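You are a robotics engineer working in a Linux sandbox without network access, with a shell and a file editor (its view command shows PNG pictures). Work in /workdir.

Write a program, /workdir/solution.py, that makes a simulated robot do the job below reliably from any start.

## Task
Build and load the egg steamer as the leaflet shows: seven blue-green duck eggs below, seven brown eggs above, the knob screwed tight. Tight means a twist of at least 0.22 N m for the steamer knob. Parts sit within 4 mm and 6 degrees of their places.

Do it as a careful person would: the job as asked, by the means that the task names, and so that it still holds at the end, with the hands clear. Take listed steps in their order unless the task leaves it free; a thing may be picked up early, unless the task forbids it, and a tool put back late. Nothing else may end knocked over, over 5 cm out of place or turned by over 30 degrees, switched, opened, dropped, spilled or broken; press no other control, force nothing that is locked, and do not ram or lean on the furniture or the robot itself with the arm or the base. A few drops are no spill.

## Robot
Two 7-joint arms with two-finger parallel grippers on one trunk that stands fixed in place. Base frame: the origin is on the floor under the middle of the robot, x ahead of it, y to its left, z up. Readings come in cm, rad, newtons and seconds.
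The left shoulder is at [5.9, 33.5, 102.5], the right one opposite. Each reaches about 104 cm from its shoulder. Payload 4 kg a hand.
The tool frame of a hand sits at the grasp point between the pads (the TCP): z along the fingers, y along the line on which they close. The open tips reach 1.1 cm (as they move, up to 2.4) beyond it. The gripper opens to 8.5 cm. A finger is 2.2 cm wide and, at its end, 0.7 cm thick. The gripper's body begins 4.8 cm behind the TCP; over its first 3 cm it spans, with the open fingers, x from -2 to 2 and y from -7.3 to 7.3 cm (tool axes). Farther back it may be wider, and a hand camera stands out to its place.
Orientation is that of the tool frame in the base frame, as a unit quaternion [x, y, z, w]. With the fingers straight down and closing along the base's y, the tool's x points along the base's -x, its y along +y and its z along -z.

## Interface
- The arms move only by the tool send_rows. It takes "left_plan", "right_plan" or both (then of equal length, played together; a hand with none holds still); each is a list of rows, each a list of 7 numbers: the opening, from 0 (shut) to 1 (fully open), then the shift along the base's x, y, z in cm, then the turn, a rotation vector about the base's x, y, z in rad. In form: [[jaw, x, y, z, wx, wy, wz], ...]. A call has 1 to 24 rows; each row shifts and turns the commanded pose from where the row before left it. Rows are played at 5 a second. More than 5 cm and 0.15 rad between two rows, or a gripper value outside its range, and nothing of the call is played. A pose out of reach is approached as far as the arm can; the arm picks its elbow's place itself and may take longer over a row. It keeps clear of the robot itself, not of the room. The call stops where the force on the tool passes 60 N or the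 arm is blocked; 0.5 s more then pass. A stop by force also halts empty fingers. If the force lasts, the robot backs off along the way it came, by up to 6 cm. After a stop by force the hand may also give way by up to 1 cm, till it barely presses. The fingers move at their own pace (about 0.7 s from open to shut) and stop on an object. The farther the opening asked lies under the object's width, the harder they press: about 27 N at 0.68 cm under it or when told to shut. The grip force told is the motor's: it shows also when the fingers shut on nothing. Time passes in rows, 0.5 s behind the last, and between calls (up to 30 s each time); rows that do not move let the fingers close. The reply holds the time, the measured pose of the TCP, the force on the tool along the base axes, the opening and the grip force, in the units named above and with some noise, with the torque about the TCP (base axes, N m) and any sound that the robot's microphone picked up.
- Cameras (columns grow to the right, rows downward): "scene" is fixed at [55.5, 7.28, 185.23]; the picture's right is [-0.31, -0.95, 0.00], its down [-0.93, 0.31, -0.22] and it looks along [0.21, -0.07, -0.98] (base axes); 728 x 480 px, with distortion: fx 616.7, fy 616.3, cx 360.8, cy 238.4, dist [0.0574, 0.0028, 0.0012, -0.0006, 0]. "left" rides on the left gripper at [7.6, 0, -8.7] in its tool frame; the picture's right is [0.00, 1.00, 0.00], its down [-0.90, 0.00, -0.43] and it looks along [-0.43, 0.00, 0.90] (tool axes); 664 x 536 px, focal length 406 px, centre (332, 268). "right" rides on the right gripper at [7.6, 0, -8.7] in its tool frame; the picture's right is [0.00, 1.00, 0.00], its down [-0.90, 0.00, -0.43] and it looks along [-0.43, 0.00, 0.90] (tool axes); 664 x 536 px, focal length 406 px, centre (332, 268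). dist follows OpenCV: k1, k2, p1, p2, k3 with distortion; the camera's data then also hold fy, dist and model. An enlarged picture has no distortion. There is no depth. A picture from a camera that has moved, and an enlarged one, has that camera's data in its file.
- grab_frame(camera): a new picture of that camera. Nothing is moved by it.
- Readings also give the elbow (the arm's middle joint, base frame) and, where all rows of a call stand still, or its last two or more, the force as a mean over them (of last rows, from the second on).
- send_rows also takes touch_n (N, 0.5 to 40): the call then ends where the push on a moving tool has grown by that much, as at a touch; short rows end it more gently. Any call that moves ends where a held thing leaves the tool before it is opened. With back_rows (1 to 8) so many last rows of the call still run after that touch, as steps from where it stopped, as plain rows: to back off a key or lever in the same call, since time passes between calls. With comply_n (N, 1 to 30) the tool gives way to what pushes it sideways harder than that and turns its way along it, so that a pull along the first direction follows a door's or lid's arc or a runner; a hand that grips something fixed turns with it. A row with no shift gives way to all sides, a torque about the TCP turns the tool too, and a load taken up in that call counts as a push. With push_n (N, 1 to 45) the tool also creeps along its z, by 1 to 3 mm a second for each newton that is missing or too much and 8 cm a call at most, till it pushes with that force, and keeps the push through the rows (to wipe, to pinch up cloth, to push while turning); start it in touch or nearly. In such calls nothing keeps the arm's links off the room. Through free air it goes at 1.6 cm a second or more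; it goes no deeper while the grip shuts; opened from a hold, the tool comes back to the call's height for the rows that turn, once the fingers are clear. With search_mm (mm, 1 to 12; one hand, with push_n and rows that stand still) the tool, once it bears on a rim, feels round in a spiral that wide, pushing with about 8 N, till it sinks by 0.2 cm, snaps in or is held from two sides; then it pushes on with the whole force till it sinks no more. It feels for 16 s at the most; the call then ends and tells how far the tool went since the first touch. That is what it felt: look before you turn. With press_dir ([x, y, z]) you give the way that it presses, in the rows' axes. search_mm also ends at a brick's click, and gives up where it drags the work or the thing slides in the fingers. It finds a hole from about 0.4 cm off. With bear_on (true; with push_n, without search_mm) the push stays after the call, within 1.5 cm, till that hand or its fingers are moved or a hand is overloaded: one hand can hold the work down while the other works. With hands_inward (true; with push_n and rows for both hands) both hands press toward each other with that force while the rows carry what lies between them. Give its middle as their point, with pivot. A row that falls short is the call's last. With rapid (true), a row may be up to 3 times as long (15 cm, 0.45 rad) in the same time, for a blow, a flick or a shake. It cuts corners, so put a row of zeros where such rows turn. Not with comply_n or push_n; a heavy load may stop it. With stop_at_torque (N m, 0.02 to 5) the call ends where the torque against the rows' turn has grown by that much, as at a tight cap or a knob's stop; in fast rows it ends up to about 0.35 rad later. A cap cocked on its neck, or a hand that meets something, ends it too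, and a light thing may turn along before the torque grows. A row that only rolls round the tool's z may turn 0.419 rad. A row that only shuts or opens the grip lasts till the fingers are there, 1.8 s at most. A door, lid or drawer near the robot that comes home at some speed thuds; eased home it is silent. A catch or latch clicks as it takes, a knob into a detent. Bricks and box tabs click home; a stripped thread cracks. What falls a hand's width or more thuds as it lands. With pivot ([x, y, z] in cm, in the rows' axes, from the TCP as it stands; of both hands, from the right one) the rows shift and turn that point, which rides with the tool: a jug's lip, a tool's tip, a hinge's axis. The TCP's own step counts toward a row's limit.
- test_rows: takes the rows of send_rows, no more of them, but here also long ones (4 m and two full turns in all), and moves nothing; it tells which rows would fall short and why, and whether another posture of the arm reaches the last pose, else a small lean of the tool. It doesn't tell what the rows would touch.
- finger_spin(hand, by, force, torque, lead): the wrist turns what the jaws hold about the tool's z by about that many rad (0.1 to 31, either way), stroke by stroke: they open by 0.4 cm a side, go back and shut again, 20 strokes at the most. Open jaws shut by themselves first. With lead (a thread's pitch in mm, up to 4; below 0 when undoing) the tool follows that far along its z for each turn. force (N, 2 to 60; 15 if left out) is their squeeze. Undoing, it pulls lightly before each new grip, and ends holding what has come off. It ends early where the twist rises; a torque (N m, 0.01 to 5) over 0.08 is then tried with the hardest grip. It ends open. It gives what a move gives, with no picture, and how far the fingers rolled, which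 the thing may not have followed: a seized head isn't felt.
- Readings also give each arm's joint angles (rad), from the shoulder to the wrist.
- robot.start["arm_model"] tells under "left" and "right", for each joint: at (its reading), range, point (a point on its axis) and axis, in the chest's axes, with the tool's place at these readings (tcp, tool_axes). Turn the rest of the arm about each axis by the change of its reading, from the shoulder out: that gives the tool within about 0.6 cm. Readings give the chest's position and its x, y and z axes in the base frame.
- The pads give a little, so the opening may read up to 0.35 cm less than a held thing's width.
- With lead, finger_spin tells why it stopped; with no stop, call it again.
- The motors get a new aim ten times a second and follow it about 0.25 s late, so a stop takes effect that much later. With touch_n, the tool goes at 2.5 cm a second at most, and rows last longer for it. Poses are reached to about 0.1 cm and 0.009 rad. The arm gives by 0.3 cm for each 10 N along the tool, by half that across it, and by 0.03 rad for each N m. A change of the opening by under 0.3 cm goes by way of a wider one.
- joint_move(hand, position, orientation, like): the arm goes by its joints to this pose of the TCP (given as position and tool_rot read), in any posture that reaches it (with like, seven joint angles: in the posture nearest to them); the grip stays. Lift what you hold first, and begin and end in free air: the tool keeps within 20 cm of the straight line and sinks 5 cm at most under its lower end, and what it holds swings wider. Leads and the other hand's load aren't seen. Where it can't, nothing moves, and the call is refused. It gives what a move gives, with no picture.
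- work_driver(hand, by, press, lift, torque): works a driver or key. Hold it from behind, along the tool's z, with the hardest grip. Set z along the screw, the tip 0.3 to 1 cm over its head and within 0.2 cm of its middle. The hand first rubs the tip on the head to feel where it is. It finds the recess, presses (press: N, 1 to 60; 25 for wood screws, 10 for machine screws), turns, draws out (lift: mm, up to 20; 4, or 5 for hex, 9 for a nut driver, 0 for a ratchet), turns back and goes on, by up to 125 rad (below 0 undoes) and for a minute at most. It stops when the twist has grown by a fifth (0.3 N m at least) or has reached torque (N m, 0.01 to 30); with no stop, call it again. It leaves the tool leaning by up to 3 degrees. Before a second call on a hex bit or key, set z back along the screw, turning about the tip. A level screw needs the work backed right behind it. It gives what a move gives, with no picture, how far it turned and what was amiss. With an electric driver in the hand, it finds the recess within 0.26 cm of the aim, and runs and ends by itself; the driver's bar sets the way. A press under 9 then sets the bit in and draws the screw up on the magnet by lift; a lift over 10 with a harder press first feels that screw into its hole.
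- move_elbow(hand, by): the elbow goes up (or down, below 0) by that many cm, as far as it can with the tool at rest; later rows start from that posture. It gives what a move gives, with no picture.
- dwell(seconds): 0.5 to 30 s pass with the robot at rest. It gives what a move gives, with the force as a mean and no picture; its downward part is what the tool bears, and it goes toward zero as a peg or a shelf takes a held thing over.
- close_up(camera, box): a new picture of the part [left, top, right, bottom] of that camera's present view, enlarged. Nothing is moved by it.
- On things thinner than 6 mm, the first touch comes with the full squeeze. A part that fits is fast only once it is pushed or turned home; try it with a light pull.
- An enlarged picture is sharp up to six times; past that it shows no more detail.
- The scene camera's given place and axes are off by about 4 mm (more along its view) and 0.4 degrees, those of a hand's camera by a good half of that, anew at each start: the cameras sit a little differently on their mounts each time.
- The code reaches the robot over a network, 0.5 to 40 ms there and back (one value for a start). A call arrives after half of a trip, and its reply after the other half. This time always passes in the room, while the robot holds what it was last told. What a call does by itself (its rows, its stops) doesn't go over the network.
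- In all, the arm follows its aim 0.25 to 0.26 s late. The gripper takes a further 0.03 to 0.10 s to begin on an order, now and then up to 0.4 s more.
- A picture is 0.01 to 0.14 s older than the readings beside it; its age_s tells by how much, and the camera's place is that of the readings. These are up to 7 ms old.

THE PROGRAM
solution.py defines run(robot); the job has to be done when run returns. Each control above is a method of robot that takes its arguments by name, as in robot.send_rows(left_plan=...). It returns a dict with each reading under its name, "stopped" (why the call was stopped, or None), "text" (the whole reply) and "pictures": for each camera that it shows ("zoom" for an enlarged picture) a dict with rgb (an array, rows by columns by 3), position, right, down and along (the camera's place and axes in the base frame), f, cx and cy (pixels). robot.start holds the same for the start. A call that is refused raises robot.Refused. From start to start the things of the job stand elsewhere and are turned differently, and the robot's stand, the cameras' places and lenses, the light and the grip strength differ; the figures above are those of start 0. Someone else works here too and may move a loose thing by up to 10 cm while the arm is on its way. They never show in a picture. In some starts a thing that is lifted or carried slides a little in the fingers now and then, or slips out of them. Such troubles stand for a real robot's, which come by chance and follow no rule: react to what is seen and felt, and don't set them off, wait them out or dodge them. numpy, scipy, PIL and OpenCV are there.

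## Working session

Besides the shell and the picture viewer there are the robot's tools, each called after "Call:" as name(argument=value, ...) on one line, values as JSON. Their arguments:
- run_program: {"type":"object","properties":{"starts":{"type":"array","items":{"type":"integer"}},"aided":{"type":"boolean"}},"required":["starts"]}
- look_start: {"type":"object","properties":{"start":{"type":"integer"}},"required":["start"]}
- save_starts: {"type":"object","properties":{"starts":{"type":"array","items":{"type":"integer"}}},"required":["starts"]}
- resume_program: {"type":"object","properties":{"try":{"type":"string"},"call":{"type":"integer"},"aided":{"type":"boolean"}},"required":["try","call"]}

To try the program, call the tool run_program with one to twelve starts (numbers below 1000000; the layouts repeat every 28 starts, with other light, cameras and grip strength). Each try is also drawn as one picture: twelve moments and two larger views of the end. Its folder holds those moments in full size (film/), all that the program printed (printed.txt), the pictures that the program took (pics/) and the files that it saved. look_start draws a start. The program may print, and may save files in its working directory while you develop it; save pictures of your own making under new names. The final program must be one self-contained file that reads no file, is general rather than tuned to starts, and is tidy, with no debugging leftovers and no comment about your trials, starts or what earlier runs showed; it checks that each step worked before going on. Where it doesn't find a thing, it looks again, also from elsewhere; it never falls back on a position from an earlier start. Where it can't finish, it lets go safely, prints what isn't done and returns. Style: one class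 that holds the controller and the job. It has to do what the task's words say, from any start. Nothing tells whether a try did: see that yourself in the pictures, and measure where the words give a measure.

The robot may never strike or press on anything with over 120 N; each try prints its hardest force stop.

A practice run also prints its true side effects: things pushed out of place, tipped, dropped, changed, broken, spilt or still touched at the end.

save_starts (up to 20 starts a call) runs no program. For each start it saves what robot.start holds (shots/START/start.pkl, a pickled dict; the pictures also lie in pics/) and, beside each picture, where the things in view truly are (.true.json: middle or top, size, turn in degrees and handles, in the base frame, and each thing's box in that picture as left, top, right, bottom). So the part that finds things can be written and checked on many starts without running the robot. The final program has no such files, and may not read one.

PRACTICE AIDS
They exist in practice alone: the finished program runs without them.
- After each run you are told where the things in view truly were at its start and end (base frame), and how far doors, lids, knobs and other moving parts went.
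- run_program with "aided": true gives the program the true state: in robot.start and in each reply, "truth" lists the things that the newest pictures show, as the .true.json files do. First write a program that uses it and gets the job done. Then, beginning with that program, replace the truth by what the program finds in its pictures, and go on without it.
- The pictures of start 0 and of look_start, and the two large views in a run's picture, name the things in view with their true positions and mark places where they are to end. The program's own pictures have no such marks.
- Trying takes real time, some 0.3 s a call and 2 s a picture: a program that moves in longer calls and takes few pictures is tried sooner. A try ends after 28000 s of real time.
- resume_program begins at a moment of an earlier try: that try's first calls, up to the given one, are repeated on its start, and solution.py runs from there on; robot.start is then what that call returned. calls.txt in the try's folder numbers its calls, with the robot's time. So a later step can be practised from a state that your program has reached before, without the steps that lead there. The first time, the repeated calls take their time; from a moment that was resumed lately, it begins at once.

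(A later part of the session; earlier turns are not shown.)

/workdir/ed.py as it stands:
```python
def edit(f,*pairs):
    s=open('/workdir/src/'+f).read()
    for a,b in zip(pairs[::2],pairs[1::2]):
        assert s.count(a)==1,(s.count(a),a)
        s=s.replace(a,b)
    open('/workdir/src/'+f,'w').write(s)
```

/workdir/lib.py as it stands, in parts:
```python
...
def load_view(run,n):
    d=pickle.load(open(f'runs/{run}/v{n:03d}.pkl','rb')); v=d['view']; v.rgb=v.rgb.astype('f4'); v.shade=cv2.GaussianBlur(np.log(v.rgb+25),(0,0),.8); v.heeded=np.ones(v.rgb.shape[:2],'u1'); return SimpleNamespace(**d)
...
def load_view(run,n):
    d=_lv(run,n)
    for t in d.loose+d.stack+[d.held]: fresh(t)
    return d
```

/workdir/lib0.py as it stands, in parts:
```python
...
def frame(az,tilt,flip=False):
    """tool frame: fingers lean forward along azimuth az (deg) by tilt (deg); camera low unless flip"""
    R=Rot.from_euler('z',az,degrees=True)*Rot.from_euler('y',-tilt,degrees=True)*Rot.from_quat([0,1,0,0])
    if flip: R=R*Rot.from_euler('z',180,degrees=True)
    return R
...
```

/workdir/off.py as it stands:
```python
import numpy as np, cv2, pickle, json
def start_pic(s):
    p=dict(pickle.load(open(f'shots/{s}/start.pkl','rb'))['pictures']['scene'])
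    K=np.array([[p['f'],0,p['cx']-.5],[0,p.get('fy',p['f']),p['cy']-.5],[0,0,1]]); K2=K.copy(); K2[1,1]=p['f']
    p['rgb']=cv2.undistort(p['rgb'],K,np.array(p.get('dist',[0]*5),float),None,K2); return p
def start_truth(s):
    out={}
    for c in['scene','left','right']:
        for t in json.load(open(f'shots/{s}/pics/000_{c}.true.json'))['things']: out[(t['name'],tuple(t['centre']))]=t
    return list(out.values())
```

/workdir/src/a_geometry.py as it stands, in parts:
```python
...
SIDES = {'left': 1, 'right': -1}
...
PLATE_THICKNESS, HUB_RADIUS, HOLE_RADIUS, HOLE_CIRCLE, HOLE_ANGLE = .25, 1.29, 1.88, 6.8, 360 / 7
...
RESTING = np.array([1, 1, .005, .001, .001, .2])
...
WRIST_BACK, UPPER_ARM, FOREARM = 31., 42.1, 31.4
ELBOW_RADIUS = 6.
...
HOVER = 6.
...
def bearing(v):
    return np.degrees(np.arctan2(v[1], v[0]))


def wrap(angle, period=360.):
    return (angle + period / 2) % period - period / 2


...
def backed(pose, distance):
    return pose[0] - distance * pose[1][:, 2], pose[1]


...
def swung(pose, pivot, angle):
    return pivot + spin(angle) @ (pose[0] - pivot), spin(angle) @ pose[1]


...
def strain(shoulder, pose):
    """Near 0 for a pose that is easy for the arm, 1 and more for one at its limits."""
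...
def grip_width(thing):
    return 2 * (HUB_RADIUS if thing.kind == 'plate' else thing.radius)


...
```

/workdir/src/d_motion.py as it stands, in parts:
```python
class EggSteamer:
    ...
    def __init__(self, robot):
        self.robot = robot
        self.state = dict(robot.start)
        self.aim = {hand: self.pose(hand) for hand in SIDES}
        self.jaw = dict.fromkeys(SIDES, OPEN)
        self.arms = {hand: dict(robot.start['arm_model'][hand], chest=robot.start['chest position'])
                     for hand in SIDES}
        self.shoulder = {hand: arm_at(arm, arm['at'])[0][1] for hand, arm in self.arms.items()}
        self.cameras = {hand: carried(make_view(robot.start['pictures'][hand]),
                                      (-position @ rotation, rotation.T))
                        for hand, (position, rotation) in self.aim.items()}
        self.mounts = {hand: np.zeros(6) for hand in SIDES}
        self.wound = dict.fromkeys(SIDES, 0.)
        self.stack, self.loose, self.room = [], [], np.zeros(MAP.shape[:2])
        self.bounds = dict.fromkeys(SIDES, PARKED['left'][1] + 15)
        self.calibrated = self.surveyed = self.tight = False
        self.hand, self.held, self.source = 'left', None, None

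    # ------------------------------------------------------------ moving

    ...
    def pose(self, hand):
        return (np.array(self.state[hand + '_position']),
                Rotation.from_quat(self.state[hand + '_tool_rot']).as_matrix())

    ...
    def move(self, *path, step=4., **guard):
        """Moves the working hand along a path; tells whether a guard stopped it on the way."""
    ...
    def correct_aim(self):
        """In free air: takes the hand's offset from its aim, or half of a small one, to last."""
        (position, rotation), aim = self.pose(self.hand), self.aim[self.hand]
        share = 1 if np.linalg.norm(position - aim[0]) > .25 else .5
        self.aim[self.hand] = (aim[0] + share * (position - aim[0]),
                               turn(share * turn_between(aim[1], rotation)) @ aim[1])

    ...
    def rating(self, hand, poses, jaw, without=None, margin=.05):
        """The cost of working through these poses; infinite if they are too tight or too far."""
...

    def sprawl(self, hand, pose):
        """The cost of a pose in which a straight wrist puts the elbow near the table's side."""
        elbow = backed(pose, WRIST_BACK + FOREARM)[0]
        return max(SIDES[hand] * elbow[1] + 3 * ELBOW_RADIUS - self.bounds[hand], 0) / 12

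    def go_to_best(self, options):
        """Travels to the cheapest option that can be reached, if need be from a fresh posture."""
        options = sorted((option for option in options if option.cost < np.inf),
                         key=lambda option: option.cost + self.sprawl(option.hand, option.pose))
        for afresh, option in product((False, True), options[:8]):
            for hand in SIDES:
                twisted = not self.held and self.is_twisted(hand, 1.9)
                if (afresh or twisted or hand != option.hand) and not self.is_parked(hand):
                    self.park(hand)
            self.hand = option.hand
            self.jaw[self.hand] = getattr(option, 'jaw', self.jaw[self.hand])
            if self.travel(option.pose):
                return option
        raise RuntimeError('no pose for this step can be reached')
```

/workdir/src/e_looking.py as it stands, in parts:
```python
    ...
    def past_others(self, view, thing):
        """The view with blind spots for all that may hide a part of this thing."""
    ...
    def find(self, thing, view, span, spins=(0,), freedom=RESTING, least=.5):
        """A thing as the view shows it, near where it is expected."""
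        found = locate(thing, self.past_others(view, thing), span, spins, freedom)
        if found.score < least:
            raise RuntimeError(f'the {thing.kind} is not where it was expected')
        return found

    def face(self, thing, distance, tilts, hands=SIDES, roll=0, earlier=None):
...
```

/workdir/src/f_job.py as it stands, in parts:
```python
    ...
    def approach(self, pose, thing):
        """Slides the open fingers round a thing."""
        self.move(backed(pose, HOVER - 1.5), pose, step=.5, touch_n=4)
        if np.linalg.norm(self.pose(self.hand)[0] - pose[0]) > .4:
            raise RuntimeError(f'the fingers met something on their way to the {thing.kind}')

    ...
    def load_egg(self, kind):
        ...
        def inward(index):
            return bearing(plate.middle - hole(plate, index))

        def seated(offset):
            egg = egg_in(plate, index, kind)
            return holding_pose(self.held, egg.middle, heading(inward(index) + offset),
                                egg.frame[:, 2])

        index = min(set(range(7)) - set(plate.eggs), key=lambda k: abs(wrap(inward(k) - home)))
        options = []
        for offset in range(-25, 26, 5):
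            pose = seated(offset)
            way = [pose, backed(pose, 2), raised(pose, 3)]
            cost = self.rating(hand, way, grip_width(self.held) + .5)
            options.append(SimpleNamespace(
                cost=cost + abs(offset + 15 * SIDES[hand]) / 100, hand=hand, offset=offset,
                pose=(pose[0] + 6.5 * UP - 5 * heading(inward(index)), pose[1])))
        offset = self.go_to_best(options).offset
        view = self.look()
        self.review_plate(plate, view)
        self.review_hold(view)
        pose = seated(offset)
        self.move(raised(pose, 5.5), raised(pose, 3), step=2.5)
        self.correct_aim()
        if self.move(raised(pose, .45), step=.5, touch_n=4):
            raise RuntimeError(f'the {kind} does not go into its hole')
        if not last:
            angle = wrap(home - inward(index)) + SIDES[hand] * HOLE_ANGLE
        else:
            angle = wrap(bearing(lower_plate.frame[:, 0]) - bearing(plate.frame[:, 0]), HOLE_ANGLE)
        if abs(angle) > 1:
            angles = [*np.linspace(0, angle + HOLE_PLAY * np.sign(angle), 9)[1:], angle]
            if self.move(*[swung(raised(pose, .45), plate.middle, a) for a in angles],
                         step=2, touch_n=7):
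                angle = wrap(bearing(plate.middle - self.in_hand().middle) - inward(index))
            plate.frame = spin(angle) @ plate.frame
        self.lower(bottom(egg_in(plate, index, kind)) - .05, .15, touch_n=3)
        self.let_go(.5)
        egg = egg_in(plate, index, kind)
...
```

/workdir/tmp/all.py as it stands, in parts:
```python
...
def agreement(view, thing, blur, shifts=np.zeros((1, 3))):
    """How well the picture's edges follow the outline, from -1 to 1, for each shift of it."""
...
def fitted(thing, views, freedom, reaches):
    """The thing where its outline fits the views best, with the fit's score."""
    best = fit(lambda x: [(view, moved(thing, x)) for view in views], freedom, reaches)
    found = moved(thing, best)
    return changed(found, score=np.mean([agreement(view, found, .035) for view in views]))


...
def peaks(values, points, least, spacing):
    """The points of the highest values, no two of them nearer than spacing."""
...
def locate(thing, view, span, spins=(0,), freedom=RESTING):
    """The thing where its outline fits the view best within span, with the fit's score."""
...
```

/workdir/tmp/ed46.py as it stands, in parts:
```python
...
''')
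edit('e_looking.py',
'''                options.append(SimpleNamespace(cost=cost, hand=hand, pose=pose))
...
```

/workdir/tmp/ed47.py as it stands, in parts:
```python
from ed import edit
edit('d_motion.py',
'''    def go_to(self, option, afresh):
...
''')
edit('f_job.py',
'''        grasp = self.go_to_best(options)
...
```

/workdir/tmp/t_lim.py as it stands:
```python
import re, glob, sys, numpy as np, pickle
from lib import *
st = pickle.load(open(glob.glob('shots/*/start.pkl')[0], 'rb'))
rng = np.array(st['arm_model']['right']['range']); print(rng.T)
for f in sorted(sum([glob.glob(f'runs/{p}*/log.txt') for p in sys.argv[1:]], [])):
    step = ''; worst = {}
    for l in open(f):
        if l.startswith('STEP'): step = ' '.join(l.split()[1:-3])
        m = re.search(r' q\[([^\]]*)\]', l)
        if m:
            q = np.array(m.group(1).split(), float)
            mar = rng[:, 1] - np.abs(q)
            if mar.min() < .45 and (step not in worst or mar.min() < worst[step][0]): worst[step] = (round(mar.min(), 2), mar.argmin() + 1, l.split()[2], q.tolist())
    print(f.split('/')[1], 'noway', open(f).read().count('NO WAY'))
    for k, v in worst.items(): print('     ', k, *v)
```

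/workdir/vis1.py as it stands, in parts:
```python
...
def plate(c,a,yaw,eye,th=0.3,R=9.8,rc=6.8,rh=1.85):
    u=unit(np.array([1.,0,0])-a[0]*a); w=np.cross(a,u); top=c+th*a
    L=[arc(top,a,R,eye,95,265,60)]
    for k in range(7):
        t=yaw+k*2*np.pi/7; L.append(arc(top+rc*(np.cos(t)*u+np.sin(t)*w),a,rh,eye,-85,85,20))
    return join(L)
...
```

```bash
cd /workdir && for r in runs/052*; do echo $r; awk '/^STEP/{s=$2" "$3" "$4} /OFF|WOUND/{print s, $0}' $r/log.txt | sed 's/  */ /g' | cut -c1-150; done; ./tr 052_start46 8 3 220; ./py tmp/t_lim.py 052 | grep -v " 4 [lr] \|^       "; grep -h "find rod" runs/05[2]*/log.txt runs/04[37]*/log.txt runs/039*/log.txt | awk '{print $4}' | sort -n | head -12 | tr '\n' ' '
```

```text
runs/052_start292
runs/052_start42
short spacer 0 OFF 0.27 [-0.12 0.09 0.23] ['travel', 'follow']
plate 10 t=503.6 OFF 0.27 [0.14 0.18 0.15] ['travel', 'follow']
hen egg 11 OFF 0.78 [-0.28 -0.72 0.05] ['do_step', 'load_egg']
hen egg 11 OFF 0.71 [-0.27 -0.65 0.03] ['load_egg', 'lower']
hen egg 11 OFF 0.82 [-0.3 -0.76 0.04] ['let_go', 'draw_back']
hen egg 13 OFF 0.25 [-0.17 0.16 0.1 ] ['let_go', 'draw_back']
hen egg 14 OFF 0.25 [-0.05 -0.21 0.12] ['travel', 'follow']
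hen egg 14 OFF 0.27 [-0.03 0.23 -0.13] ['load_egg', 'pick']
runs/052_start43
 OFF 0.27 [0.16 0.01 0.22] ['travel', 'follow']
 OFF 0.31 [-0.23 0.07 -0.2 ] ['travel', 'follow']
 OFF 0.37 [ 0.22 0.29 -0.07] ['travel', 'follow']
plate 1 t=250.7 OFF 0.41 [-0.15 -0.32 -0.2 ] ['travel', 'follow']
plate 1 t=250.7 OFF 0.33 [0.07 0.28 0.16] ['pick', 'approach']
plate 1 t=250.7 OFF 0.42 [0.12 0.27 0.3 ] ['take_part', 'pick']
duck egg 5 OFF 0.32 [ 0.22 -0.02 -0.22] ['travel', 'follow']
duck egg 5 OFF 0.27 [-0.11 0.03 0.24] ['let_go', 'draw_back']
long spacer 9 OFF 0.26 [0.18 0.04 0.18] ['take_part', 'pick']
long spacer 9 OFF 0.29 [-0.11 0.26 -0.04] ['travel', 'follow']
hen egg 13 OFF 0.27 [ 0.11 -0.19 -0.16] ['travel', 'follow']
hen egg 13 OFF 0.28 [-0.04 0.17 0.21] ['do_step', 'load_egg']
hen egg 15 OFF 0.25 [ 0.12 -0.03 0.22] ['load_egg', 'pick']
hen egg 17 OFF 0.32 [-0.26 -0.15 0.11] ['travel', 'follow']
hen egg 17 OFF 0.34 [ 0.24 0.23 -0.08] ['pick', 'approach']
sleeve 18 t=789.9 WOUND None [ 1.37 0.84 0.33 2.05 1.82 0.59 -2.89]
knob 19 t=866.2 OFF 0.33 [-0.13 0.26 -0.16] ['start_knob', 'draw_back']
knob 19 t=866.2 OFF 0.35 [ 0.14 0.03 -0.32] ['travel', 'follow']
runs/052_start44
hen egg 17 OFF 0.3 [ 0.26 -0.05 0.14] ['travel', 'follow']
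runs/052_start45
 OFF 0.28 [-0.2 -0.2 -0.02] ['travel', 'follow']
 OFF 0.26 [0.13 0. 0.23] ['travel', 'follow']
 OFF 0.3 [-0.08 -0.11 0.27] ['travel', 'follow']
 OFF 0.33 [-0.06 -0.23 -0.22] ['travel', 'follow']
 OFF 0.25 [-0.01 -0.05 0.25] ['travel', 'follow']
 OFF 0.28 [-0.12 0.02 0.25] ['travel', 'follow']
 OFF 0.37 [-0.12 0.34 -0.1 ] ['travel', 'follow']
short spacer 0 OFF 0.28 [ 0.03 -0.26 -0.09] ['travel', 'follow']
short spacer 0 OFF 0.32 [ 0.14 0.28 -0.04] ['travel', 'follow']
short spacer 0 OFF 0.33 [-0.2 -0.26 -0.01] ['thread', 'start_on_rod']
plate 1 t=266.9 OFF 0.27 [0.08 0.1 0.24] ['travel', 'follow']
duck egg 4 OFF 0.26 [-0.05 -0.24 -0.09] ['do_step', 'load_egg']
duck egg 7 OFF 0.34 [ 0.15 -0.07 0.29] ['load_egg', 'pick']
duck egg 7 OFF 0.27 [-0.19 0.2 0. ] ['travel', 'follow']
duck egg 7 OFF 0.27 [ 0. -0.22 -0.15] ['do_step', 'load_egg']
duck egg 7 OFF 0.33 [ 0.32 -0.07 0.02] ['let_go', 'draw_back']
duck egg 8 OFF 0.38 [-0.38 -0.03 -0.07] ['travel', 'follow']
long spacer 9 OFF 0.34 [-0.18 0.27 -0.09] ['travel', 'follow']
long spacer 9 OFF 0.29 [ 0.24 -0.16 0.03] ['pick', 'approach']
long spacer 9 OFF 0.34 [ 0.15 -0.24 0.19] ['take_part', 'pick']
long spacer 9 OFF 0.31 [ 0.14 0.18 -0.21] ['travel', 'follow']
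plate 10 t=560.2 OFF 0.25 [-0.05 0.23 -0.09] ['thread', 'start_on_rod']
hen egg 12 OFF 0.26 [-0.13 -0.19 0.11] ['travel', 'follow']
hen egg 12 OFF 0.33 [ 0.19 0.2 -0.18] ['pick', 'approach']
knob 19 t=861.6 OFF 0.5 [-0.28 -0.4 -0.1 ] ['start_knob', 'draw_back']
knob 19 t=861.6 OFF 0.38 [ 0.28 -0.15 -0.2 ] ['travel', 'follow']
runs/052_start46
sleeve 18 t=916.7 OFF 0.26 [0.07 0.25 0.06] ['travel', 'follow']
knob 19 t=952.2 OFF 0.76 [-0.13 0.67 -0.35] ['start_knob', 'draw_back']
runs/052_start70
plate 1 t=243.1 OFF 0.25 [-0.04 0.25 0.02] ['travel', 'follow']
duck egg 3 OFF 0.28 [-0.23 0.15 0.08] ['travel', 'follow']
duck egg 3 OFF 0.38 [ 0.32 -0.11 -0.17] ['travel', 'follow']
duck egg 4 OFF 0.32 [-0.01 -0.03 0.32] ['travel', 'follow']
duck egg 4 OFF 0.3 [ 0.01 0.06 -0.3 ] ['load_egg', 'pick']
duck egg 8 OFF 0.28 [0.03 0.12 0.25] ['travel', 'follow']
hen egg 11 OFF 0.64 [-0.34 -0.54 -0.01] ['do_step', 'load_egg']
hen egg 11 OFF 0.66 [-0.29 -0.59 -0.06] ['load_egg', 'lower']
hen egg 11 OFF 0.7 [-0.23 -0.65 -0.01] ['let_go', 'draw_back']
hen egg 13 OFF 0.28 [-0.2 0.07 -0.18] ['do_step', 'load_egg']
hen egg 17 OFF 0.25 [-0.17 0.16 0.08] ['travel', 'follow']
knob 19 t=813.1 OFF 0.37 [ 0.06 -0.01 -0.37] ['start_knob', 'draw_back']
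runs/052_start74
 OFF 0.26 [-0.14 -0.22 -0.05] ['travel', 'follow']
short spacer 0 OFF 0.25 [ 0.13 0.22 -0. ] ['take_part', 'pick']
short spacer 0 OFF 0.26 [-0.01 -0.21 0.16] ['travel', 'follow']
plate 1 t=249.8 OFF 0.25 [-0.19 0.09 0.14] ['let_go', 'draw_back']
duck egg 2 OFF 0.33 [ 0.08 -0.05 -0.31] ['travel', 'follow']
duck egg 2 OFF 0.27 [ 0.04 -0.22 0.15] ['pick', 'approach']
duck egg 2 OFF 0.29 [0.13 0.09 0.24] ['travel', 'follow']
duck egg 6 OFF 0.3 [-0.19 -0.16 0.18] ['do_step', 'load_egg']
duck egg 6 OFF 0.25 [ 0.19 -0.03 -0.16] ['do_step', 'load_egg']
duck egg 6 OFF 0.26 [ 0.14 0.08 -0.2 ] ['do_step', 'load_egg']
duck egg 7 OFF 0.26 [ 0.1 -0.15 -0.19] ['do_step', 'load_egg']
duck egg 7 OFF 0.32 [-0.1 0.13 0.27] ['let_go', 'draw_back']
duck egg 8 OFF 0.3 [-0.08 0.26 -0.12] ['travel', 'follow']
long spacer 9 OFF 0.3 [0.15 0.25 0.07] ['travel', 'follow']
long spacer 9 OFF 0.28 [-0.21 -0.13 -0.15] ['pick', 'approach']
long spacer 9 OFF 0.33 [-0.04 -0.3 0.15] ['travel', 'follow']
hen egg 15 OFF 0.3 [-0.19 0.18 -0.14] ['travel', 'follow']
hen egg 15 OFF 0.39 [ 0.18 -0.23 0.26] ['pick', 'approach']
hen egg 15 OFF 0.3 [ 0.16 -0.17 0.18] ['load_egg', 'pick']
hen egg 16 OFF 0.3 [-0.2 0.05 0.22] ['let_go', 'draw_back']
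knob 19 t=849.8 OFF 0.28 [-0.04 0.28 0.01] ['start_knob', 'start_on_rod']
 t=539.5 r n=15 [ 89.4 -23.96 76.77] [ 7. 52. -0.] F[0.3, 0.0, 0.5] T[-0.03, 0.02, 0.0] w4.15 q[ 0.1 1.2 -0.1 1.3 -0.1 -0.2 0.2] e[ 45. -31. 119.] touch_n: 4 
 t=541.2 r n=1 [ 89.35 -23.98 76.86] [ 7. 52. 0.] F[-0.8, -1.0, 0.4] T[-0.12, 0.01, -0.05] w2.48 q[ 0.1 1.2 -0.1 1.3 -0.1 -0.2 0.2] e[ 44. -31. 119.] 
 t=542.7 r n=5 [ 89.31 -23.95 79.82] [ 7. 52. 0.] F[-0.4, -0.2, -1.6] T[0.01, 0.03, 0.0] w2.48 q[ 0.1 1.1 -0. 1.3 -0.1 -0.1 0.2] e[ 44. -31. 121.] 
 t=546.2 r n=12 [66.96 -3.31 96.19] [26. 52. -0.] F[-0.4, -0.6, -1.6] T[-0.02, 0.04, 0.0] w2.48 q[ 0.4 0.6 -0.1 1.8 -0.2 -0.2 0.2] e[ 27. -25. 138.] 
 settled 0.05 cm 0.00 deg
 view 50
 hold plate [-0.79 0. 2.01] score 0.86 -> d [ 0. -0.01 -0.01] turn [ 0.3 0.11 -0.22]
 view 51
TROUBLE RuntimeError: the rod is not where it was expected last fit rod [82.02 4.52 83.13] 0.28 [do_job, do_step, thread, start_on_rod, find]
 t=550.2 r n=6 [ 66.99 -3.41 100.33] [26. 52. -0.] F[0.3, 0.3, -2.7] T[-0.03, 0.05, -0.02] w2.4 q[ 0.4 0.5 -0. 1.8 -0.2 -0. 0.2] e[ 24. -25. 140.] 
 t=554.5 r n=12 [ 89.09 -23.82 79.89] [ 7. 52. -0.] F[-0.8, -0.7, -2.4] T[0.03, 0.05, 0.0] w2.4 q[ 0.1 1.1 -0. 1.3 -0.1 -0.1 0.2] e[ 43. -30. 122.] 
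 t=558.1 r n=13 [ 89.32 -23.76 76.89] [ 7. 52. 0.] F[-0.2, 0.3, 1.0] T[-0.04, -0.07, 0.0] w2.4 q[ 0.1 1.2 -0.1 1.3 -0.1 -0.2 0.2] e[ 45. -31. 119.] touch_n: 3 [STOP 13 c]
[[-3.05 -2.2  -3.05  0.03 -3.05 -2.04 -3.05]
 [ 3.05  2.2   3.05  2.53  3.05  2.04  3.05]]
052_start292 noway 0
      short spacer 0 0.15 5 l [0.7, 0.3, 1.2, 2.0, 2.9, -1.1, -2.5]
      knob 19 -0.05 7 l [-0.5, 1.3, -1.8, 1.4, -1.8, -1.0, 3.1]
052_start42 noway 0
      hen egg 11 0.44 6 r [0.7, 1.3, 1.2, 0.0, -0.7, 1.6, -1.1]
052_start43 noway 1
      sleeve 18 0.15 7 r [1.4, 0.8, 0.3, 2.1, 1.8, 0.6, -2.9]
052_start44 noway 1
052_start45 noway 0
052_start46 noway 0
      plate 10 0.34 6 l [0.6, 1.1, 1.2, 1.9, 1.3, -1.7, -0.8]
052_start70 noway 0
      hen egg 11 0.44 6 r [0.7, 1.3, 1.3, 0.0, -0.7, 1.6, -1.1]
052_start74 noway 0
0.57 0.58 0.59 0.59 0.61 0.63 0.63 0.65 0.65 0.66 0.66 0.66 
```

```bash
cd /workdir && ./lg 052_start46 "plate 10" '1,200' | grep -n "view\|find rod\|hold" | tail -8; cat tmp/t_v.py | head -20; ./py tmp/t_v.py 2 052_start46:51,$(./lg 052_start46 "plate 10" '1,200' | grep -B1 "find rod" | grep view | tail -1 | awk '{print $2}')
```

```text
39: view 56
42: view 57
51: grasp plate right cost -2.54 jaw 4.2 hold [-0.77 0. 2.03] tilt 52 of 18
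52: view 58
58: view 59
59: hold plate [-0.68 0. 1.99] score 0.92 -> d [-0.01 -0.03 -0.01] turn [ 0.24 0.06 -0.13]
60: view 60
61: find rod score 0.59 at [82.05 4.32 83.12] d [ 0.17 -0. -0. ] turn [ 0. -0. 0.]
from lib import *
import sys
ims=[]
for a in sys.argv[2:]:
    run,ns=a.split(':')
    for n in ns.split(','):
        d=load_view(run,int(n)); ims.append(overlay(d.view,[t for t in d.loose+d.stack+([in_room(d.held,d.pose)] if d.held else []) if t.kind!='unknown'],1,False))
sheet(ims,int(sys.argv[1]))
```

View /workdir/tmp/m1.png

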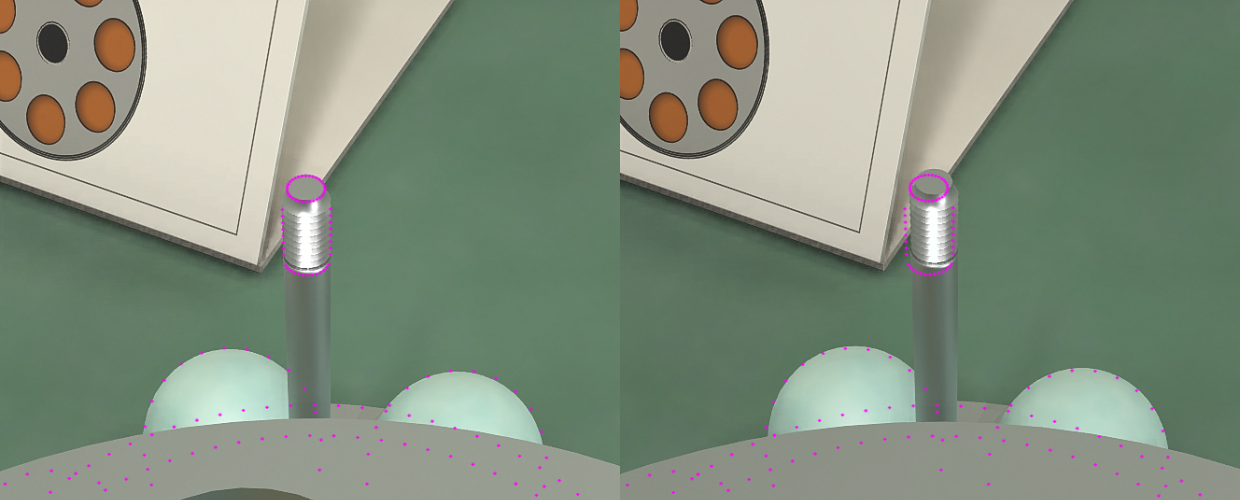

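```bash
cd /workdir && ./py - <<'EOF'
from lib import *
for n in (51, 60):
    d = load_view('052_start46', n); rod = d.stack[1]; v = d.view
    f = fitted(rod, [v], RESTING, [.25, .15, .1]); print('from expected', f.middle, f.score)
    f = fitted(rod, [v], RESTING, [.12, .1]); print('narrow', f.middle, f.score)
    for span in (1.3, .7, .5):
        f = locate(rod, v, span); print(span, f.middle, f.score)
    step=.13; grid = np.array([[x, y, 0] for x, y in product(np.arange(-1.3, 1.31, step), repeat=2)])
    s = agreement(v, rod, .8*step, grid); print([(p[:2].round(2).tolist(), round(float(s[(grid==p).all(1)][0]),2)) for p in peaks(s, grid, s.max()-.3, .45)[:8]], s[len(s)//2])
EOF
```

```text
from expected [82.07  4.3  83.12] 0.5670600426183777
narrow [82.07  4.3  83.12] 0.5671778642350306
1.3 [82.02  4.52 83.13] 0.2775140637302354
0.7 [82.07  4.3  83.12] 0.567060042618398
0.5 [82.07  4.3  83.12] 0.5670600296314398
[([-0.13, 0.13], 0.37), ([0.39, -0.52], 0.24), ([-0.13, 1.17], 0.19), ([0.52, 0.13], 0.18), ([-1.3, -0.65], 0.16), ([-0.52, -0.39], 0.15), ([-0.13, -0.91], 0.15), ([-0.39, 0.65], 0.14)] 0.31731851815156475
from expected [82.05  4.32 83.12] 0.588836953691204
narrow [82.05  4.32 83.12] 0.5882845908818141
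1.3 [82.05  4.32 83.12] 0.5901860007828099
0.7 [82.05  4.32 83.12] 0.5903794255457475
0.5 [82.05  4.32 83.12] 0.5888368996352513
[([0.0, 0.0], 0.37), ([0.52, -0.52], 0.23), ([-1.3, -0.78], 0.22), ([-0.13, 1.17], 0.2), ([0.65, 0.26], 0.19), ([-0.39, -0.39], 0.16), ([0.0, -0.91], 0.14), ([-0.65, -1.17], 0.12)] 0.3699099762306131
```

```bash
cd /workdir && cat > tmp/ed48.py <<'EOF'
from ed import edit
edit('d_motion.py',
'''        """In free air: takes the hand's offset from its aim, or half of a small one, to last."""
''', '''        """In free air: takes half of the hand's offset from its aim to last, more if it is large."""
'''.replace("to last, more if it is large", "to last, or more if large"),
'''        share = 1 if np.linalg.norm(position - aim[0]) > .25 else .5
''', '''        share = np.interp(np.linalg.norm(position - aim[0]), (.35, .7), (.5, 1))
''',
'''        self.hand, self.held, self.source = 'left', None, None
''', '''        self.hand, self.held, self.source = 'left', None, None
        self.chosen, self.shunned = self.aim['left'], []
''',
'''    def sprawl(self, hand, pose):
        """The cost of a pose in which a straight wrist puts the elbow near the table's side."""
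        elbow = backed(pose, WRIST_BACK + FOREARM)[0]
        return max(SIDES[hand] * elbow[1] + 3 * ELBOW_RADIUS - self.bounds[hand], 0) / 12
''',
'''    def drawbacks(self, hand, pose):
        """The cost of a pose that puts the elbow near the table's side, or that led to trouble."""
        wrist, elbow = backed(pose, WRIST_BACK)[0], backed(pose, WRIST_BACK + FOREARM)[0]
        sprawl = max(SIDES[hand] * elbow[1] + 3 * ELBOW_RADIUS - self.bounds[hand], 0)
        repeats = sum(np.linalg.norm(backed(other, WRIST_BACK)[0] - wrist) < 2.5
                      for other in self.shunned)
        return sprawl / 12 + .7 * repeats
''',
'''                         key=lambda option: option.cost + self.sprawl(option.hand, option.pose))
''',
'''                         key=lambda option: option.cost + self.drawbacks(option.hand, option.pose))
''',
'''            self.hand = option.hand
            self.jaw''', '''            self.hand, self.chosen = option.hand, option.pose
            self.jaw''')
edit('e_looking.py',
'''        found = locate(thing, self.past_others(view, thing), span, spins, freedom)
        if found.score < least:
            raise RuntimeError(f'the {thing.kind} is not where it was expected')
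        return found
''',
'''        for reach in (span, span / 2):
            found = locate(thing, self.past_others(view, thing), reach, spins, freedom)
            if found.score > least:
                return found
        raise RuntimeError(f'the {thing.kind} is not where it was expected')
''')
edit('f_job.py',
'''        self.move(backed(pose, HOVER - 1.5), pose, step=.5, touch_n=4)
        if np.linalg.norm(self.pose(self.hand)[0] - pose[0]) > .4:
''',
'''        touched = self.move(backed(pose, HOVER - 1.5), pose, step=.5, touch_n=4)
        if np.linalg.norm(self.pose(self.hand)[0] - pose[0]) > (.4 if touched else .55):
''',
'''        index = min(set(range(7)) - set(plate.eggs), key=lambda k: abs(wrap(inward(k) - home)))
''',
'''        def swing():
            if last:
                return wrap(bearing(lower_plate.frame[:, 0]) - bearing(plate.frame[:, 0]),
                            HOLE_ANGLE)
            return wrap(home - inward(index)) + SIDES[hand] * HOLE_ANGLE

        index = min(set(range(7)) - set(plate.eggs), key=lambda k: abs(wrap(inward(k) - home)))
''',
'''            cost = self.rating(hand, way, grip_width(self.held) + .5)
''',
'''            effort = strain(self.shoulder[hand], swung(pose, plate.middle, swing()))
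            cost = self.rating(hand, way, grip_width(self.held) + .5) + 2 * max(effort - .6, 0)
''',
'''        if not last:
            angle = wrap(home - inward(index)) + SIDES[hand] * HOLE_ANGLE
        else:
            angle = wrap(bearing(lower_plate.frame[:, 0]) - bearing(plate.frame[:, 0]), HOLE_ANGLE)
''', '''        angle = swing()
''')
EOF
./py tmp/ed48.py; awk 'length>100' src/[a-w]_*.py; ./mk; Q=1 W=220 ./lg 052_start42 "hen egg 11" '7,22';  Q=1 W=220 ./lg 052_start292 "knob" '5,24'
```

```text
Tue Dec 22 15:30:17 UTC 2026
 t=544.0 r n=1 [ 63.65 -18.75 79.02] [-34. 35. -0.] F[-0.1, 0.1, -0.1] T[0.0, 0.02, 0.04] w4.34 q[ 1.1 1.1 1.1 1.7 -0.9 0.5 -0.4] e[ 24. 1. 120.] 
 t=545.5 r n=5 [ 63.63 -18.77 82.07] [-34. 35. -0.] F[-0.5, 0.8, -1.1] T[-0.03, 0.01, -0.01] w4.34 q[ 1.1 1.1 1.1 1.7 -0.8 0.6 -0.4] e[ 23. 1. 122.] 
 t=549.0 r n=13 [79.6 -9.54 93.82] [42. 34. -1.] F[-0.1, -0.7, -0.4] T[0.0, 0.02, -0.01] w4.34 q[ 0.3 0.9 0.3 1.1 -0.8 0.8 1. ] e[ 37. -23. 129.] 
 offset -15 cost 1.54
 view 53
 find plate score 0.85 at [86.6 0.82 85.49] d [ 0.02 0. -0.01] turn [ 0.06 -0.01 0.05]
 hold hen egg [-0.33 0. 1.68] score 0.86 -> d [-0.01 0.09 0.02] turn [-0.02 0.02 -0.01]
 t=552.0 r n=6 [82.37 -5.25 90.29] [43. 35. -0.] F[-0.8, -0.7, -1.3] T[-0.02, -0.01, -0.01] w4.34 q[ 0.4 1. 0.3 0.9 -0.8 0.8 0.9] e[ 39. -21. 125.] 
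 t=554.1 r n=8 [82.41 -5.32 87.89] [43. 35. -0.] F[-0.6, 0.1, -0.4] T[-0.02, -0.01, 0.0] w4.34 q[ 0.4 1. 0.3 0.9 -0.8 0.8 0.9] e[ 40. -20. 124.] touch_n: 4 
 t=558.5 r n=13 [79.35 2.69 87.91] [-28. 35. -0.] F[0.4, 0.4, 0.0] T[0.01, 0.01, 0.03] w4.34 q[ 0.7 1.4 1.2 0. -0.6 1.5 -1.1] e[ 39. -8. 109.] touch_n: 7 [right hand out of reach, approached as f]
 OFF 0.78 [-0.28 -0.72 0.05] [do_step, load_egg]
 t=560.2 r n=6 [79.36 2.76 87.39] [-28. 35. -0.] F[-0.9, 1.3, -0.9] T[0.0, 0.0, 0.0] w4.34 q[ 0.7 1.4 1.2 0.1 -0.6 1.4 -1.1] e[ 38. -7. 109.] touch_n: 3 
 OFF 0.71 [-0.27 -0.65 0.03] [load_egg, lower]
 t=561.4 r n=1 [79.38 2.72 87.41] [-28. 35. -0.] F[0.5, 0.4, 0.7] T[0.01, -0.01, 0.0] w4.78 q[ 0.7 1.4 1.2 0.1 -0.6 1.4 -1.1] e[ 38. -7. 109.] 
 t=563.1 r n=6 [76.49 4.55 93.84] [-28. 35. -0.] F[0.4, -0.9, -0.1] T[0.0, 0.02, 0.03] w4.78 q[ 0.7 1.3 1.2 0. -0.7 1.6 -1.1] e[ 37. -7. 113.] 
 OFF 0.82 [-0.3 -0.76 0.04] [let_go, draw_back]
 find knob score 0.74 at [56.87 4.98 75.95] d [-0.03 0.02 -0. ] turn [-0. -0. 4.]
 t=848.2 l n=15 [56.56 5.49 77.42] [-65. 45. 0.] F[-0.4, 1.0, 0.1] T[0.0, -0.02, 0.0] w5.19 q[-0.4 1.1 -0.9 1.9 -0.7 -0.1 1.9] e[ 41. 48. 121.] touch_n: 4 
 t=849.3 l n=1 [56.53 5.52 77.41] [-65. 45. 0.] F[-0.5, 0.0, 0.5] T[0.0, -0.01, 0.03] w3.53 q[-0.4 1.2 -0.9 1.9 -0.7 -0.1 1.9] e[ 41. 48. 120.] 
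 t=850.9 l n=5 [56.5 5.53 80.43] [-65. 45. 0.] F[-0.1, -0.8, 0.0] T[-0.02, 0.0, -0.01] w3.53 q[-0.4 1.1 -0.9 1.9 -0.7 -0.1 1.9] e[ 39. 47. 124.] 
 t=854.3 l n=13 [65.97 5.11 96.06] [14. 45. -0.] F[-0.2, 0.5, -0.1] T[0.02, 0.0, 0.01] w3.53 q[ 0.2 0.8 -0.9 1.5 -1.6 -1.2 1.3] e[ 37. 28. 131.] 
 view 78
 hold knob [-0.59 0. 1.48] score 0.81 -> d [-0.11 0.09 -0.05] turn [0.03 0.19 0.03]
 view 79
 find rod score 0.90 at [74.07 7.19 83.13] d [ 0.01 -0.01 0. ] turn [-0. -0. 0.]
 t=858.2 l n=6 [73.58 7.15 95.57] [14. 45. -0.] F[-0.1, -0.3, -0.2] T[0.03, 0.0, 0.04] w3.53 q[ 0.2 0.9 -0.9 1.3 -1.6 -1.2 1.5] e[ 39. 28. 128.] 
 t=860.0 l n=10 [73.5 7.13 94.35] [14. 45. 0.] F[0.2, -0.6, 0.4] T[0.03, -0.01, -0.04] w3.53 q[ 0.2 0.9 -0.9 1.3 -1.6 -1.1 1.4] e[ 39. 28. 128.] touch_n: 2.5 [STOP 6 e ]
 t=877.1 l n=3 [73.52 7.1 94.32] [15. 45. 1.] F[4.5, -0.9, 1.9] T[0.03, -0.07, 0.02] w3.53 q[ 0.2 0.9 -0.8 1.3 -1.6 -1.2 1.4] e[ 39. 27. 127.] push_n: 4, search_mm: 3, press_dir: [0, 0, -1] [the left tool went since the 
 t=880.3 l n=12 [73.73 7.69 94.31] [-53. 45. 1.] F[-0.1, 0.1, 0.6] T[-0.03, -0.06, -0.02] w3.53 q[-0.4 1.3 -1.6 1.4 -1.7 -0.9 3. ] e[ 43. 51. 112.] stop_at_torque: 0.13 [STOP 12 ue grew by the amount asked; the commanded
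 t=881.2 l n=1 [73.73 7.68 94.3 ] [-53. 45. 1.] F[0.5, -0.7, 0.7] T[0.02, 0.03, -0.02] w4.93 q[-0.4 1.3 -1.6 1.4 -1.7 -0.9 3. ] e[ 43. 51. 112.] 
 t=883.0 l n=6 [ 71.08 11.04 100.05] [-53. 45. 1.] F[0.2, -0.4, -0.6] T[-0.02, 0.02, 0.0] w4.93 q[-0.5 1.3 -1.8 1.4 -1.8 -1. 3.1] e[ 40. 54. 115.] 
 t=883.0 grab_frame scene
 t=884.1 move_ l n=0 [ 71.08 11. 100.06] [-53. 45. 1.] F[-1.1, -0.8, 0.1] T[0.0, 0.01, -0.01] w4.93 q[-0.5 1.3 -1.8 1.4 -1.8 -1. 3.1] e[ 40. 54. 115.] hand: left, by: 25 [left hand out of reach, approached as far as the 
 t=885.4 l n=4 [67.64 14.29 99.82] [-48. 40. 1.] F[0.3, 0.6, -0.8] T[-0.01, 0.0, -0.04] w4.93 q[-0.6 1.2 -1.7 1.6 -1.8 -1. 2.9] e[ 38. 55. 118.] 
 t=887.0 move_ l n=0 [67.63 14.3 99.78] [-48. 40. 1.] F[0.1, -0.4, -0.3] T[-0.03, 0.04, -0.02] w4.93 q[-0.6 1. -1.4 1.6 -2.1 -0.8 3. ] e[ 34. 53. 127.] hand: left, by: 25 [left hand out of reach, approached as far as the
 t=888.7 l n=6 [58.78 22.83 99.31] [-33. 28. 1.] F[0.7, 0.0, -0.2] T[-0.03, 0.0, 0.03] w4.93 q[-0.8 0.8 -1.5 1.7 -2.1 -0.9 2.8] e[ 26. 54. 132.] 
```

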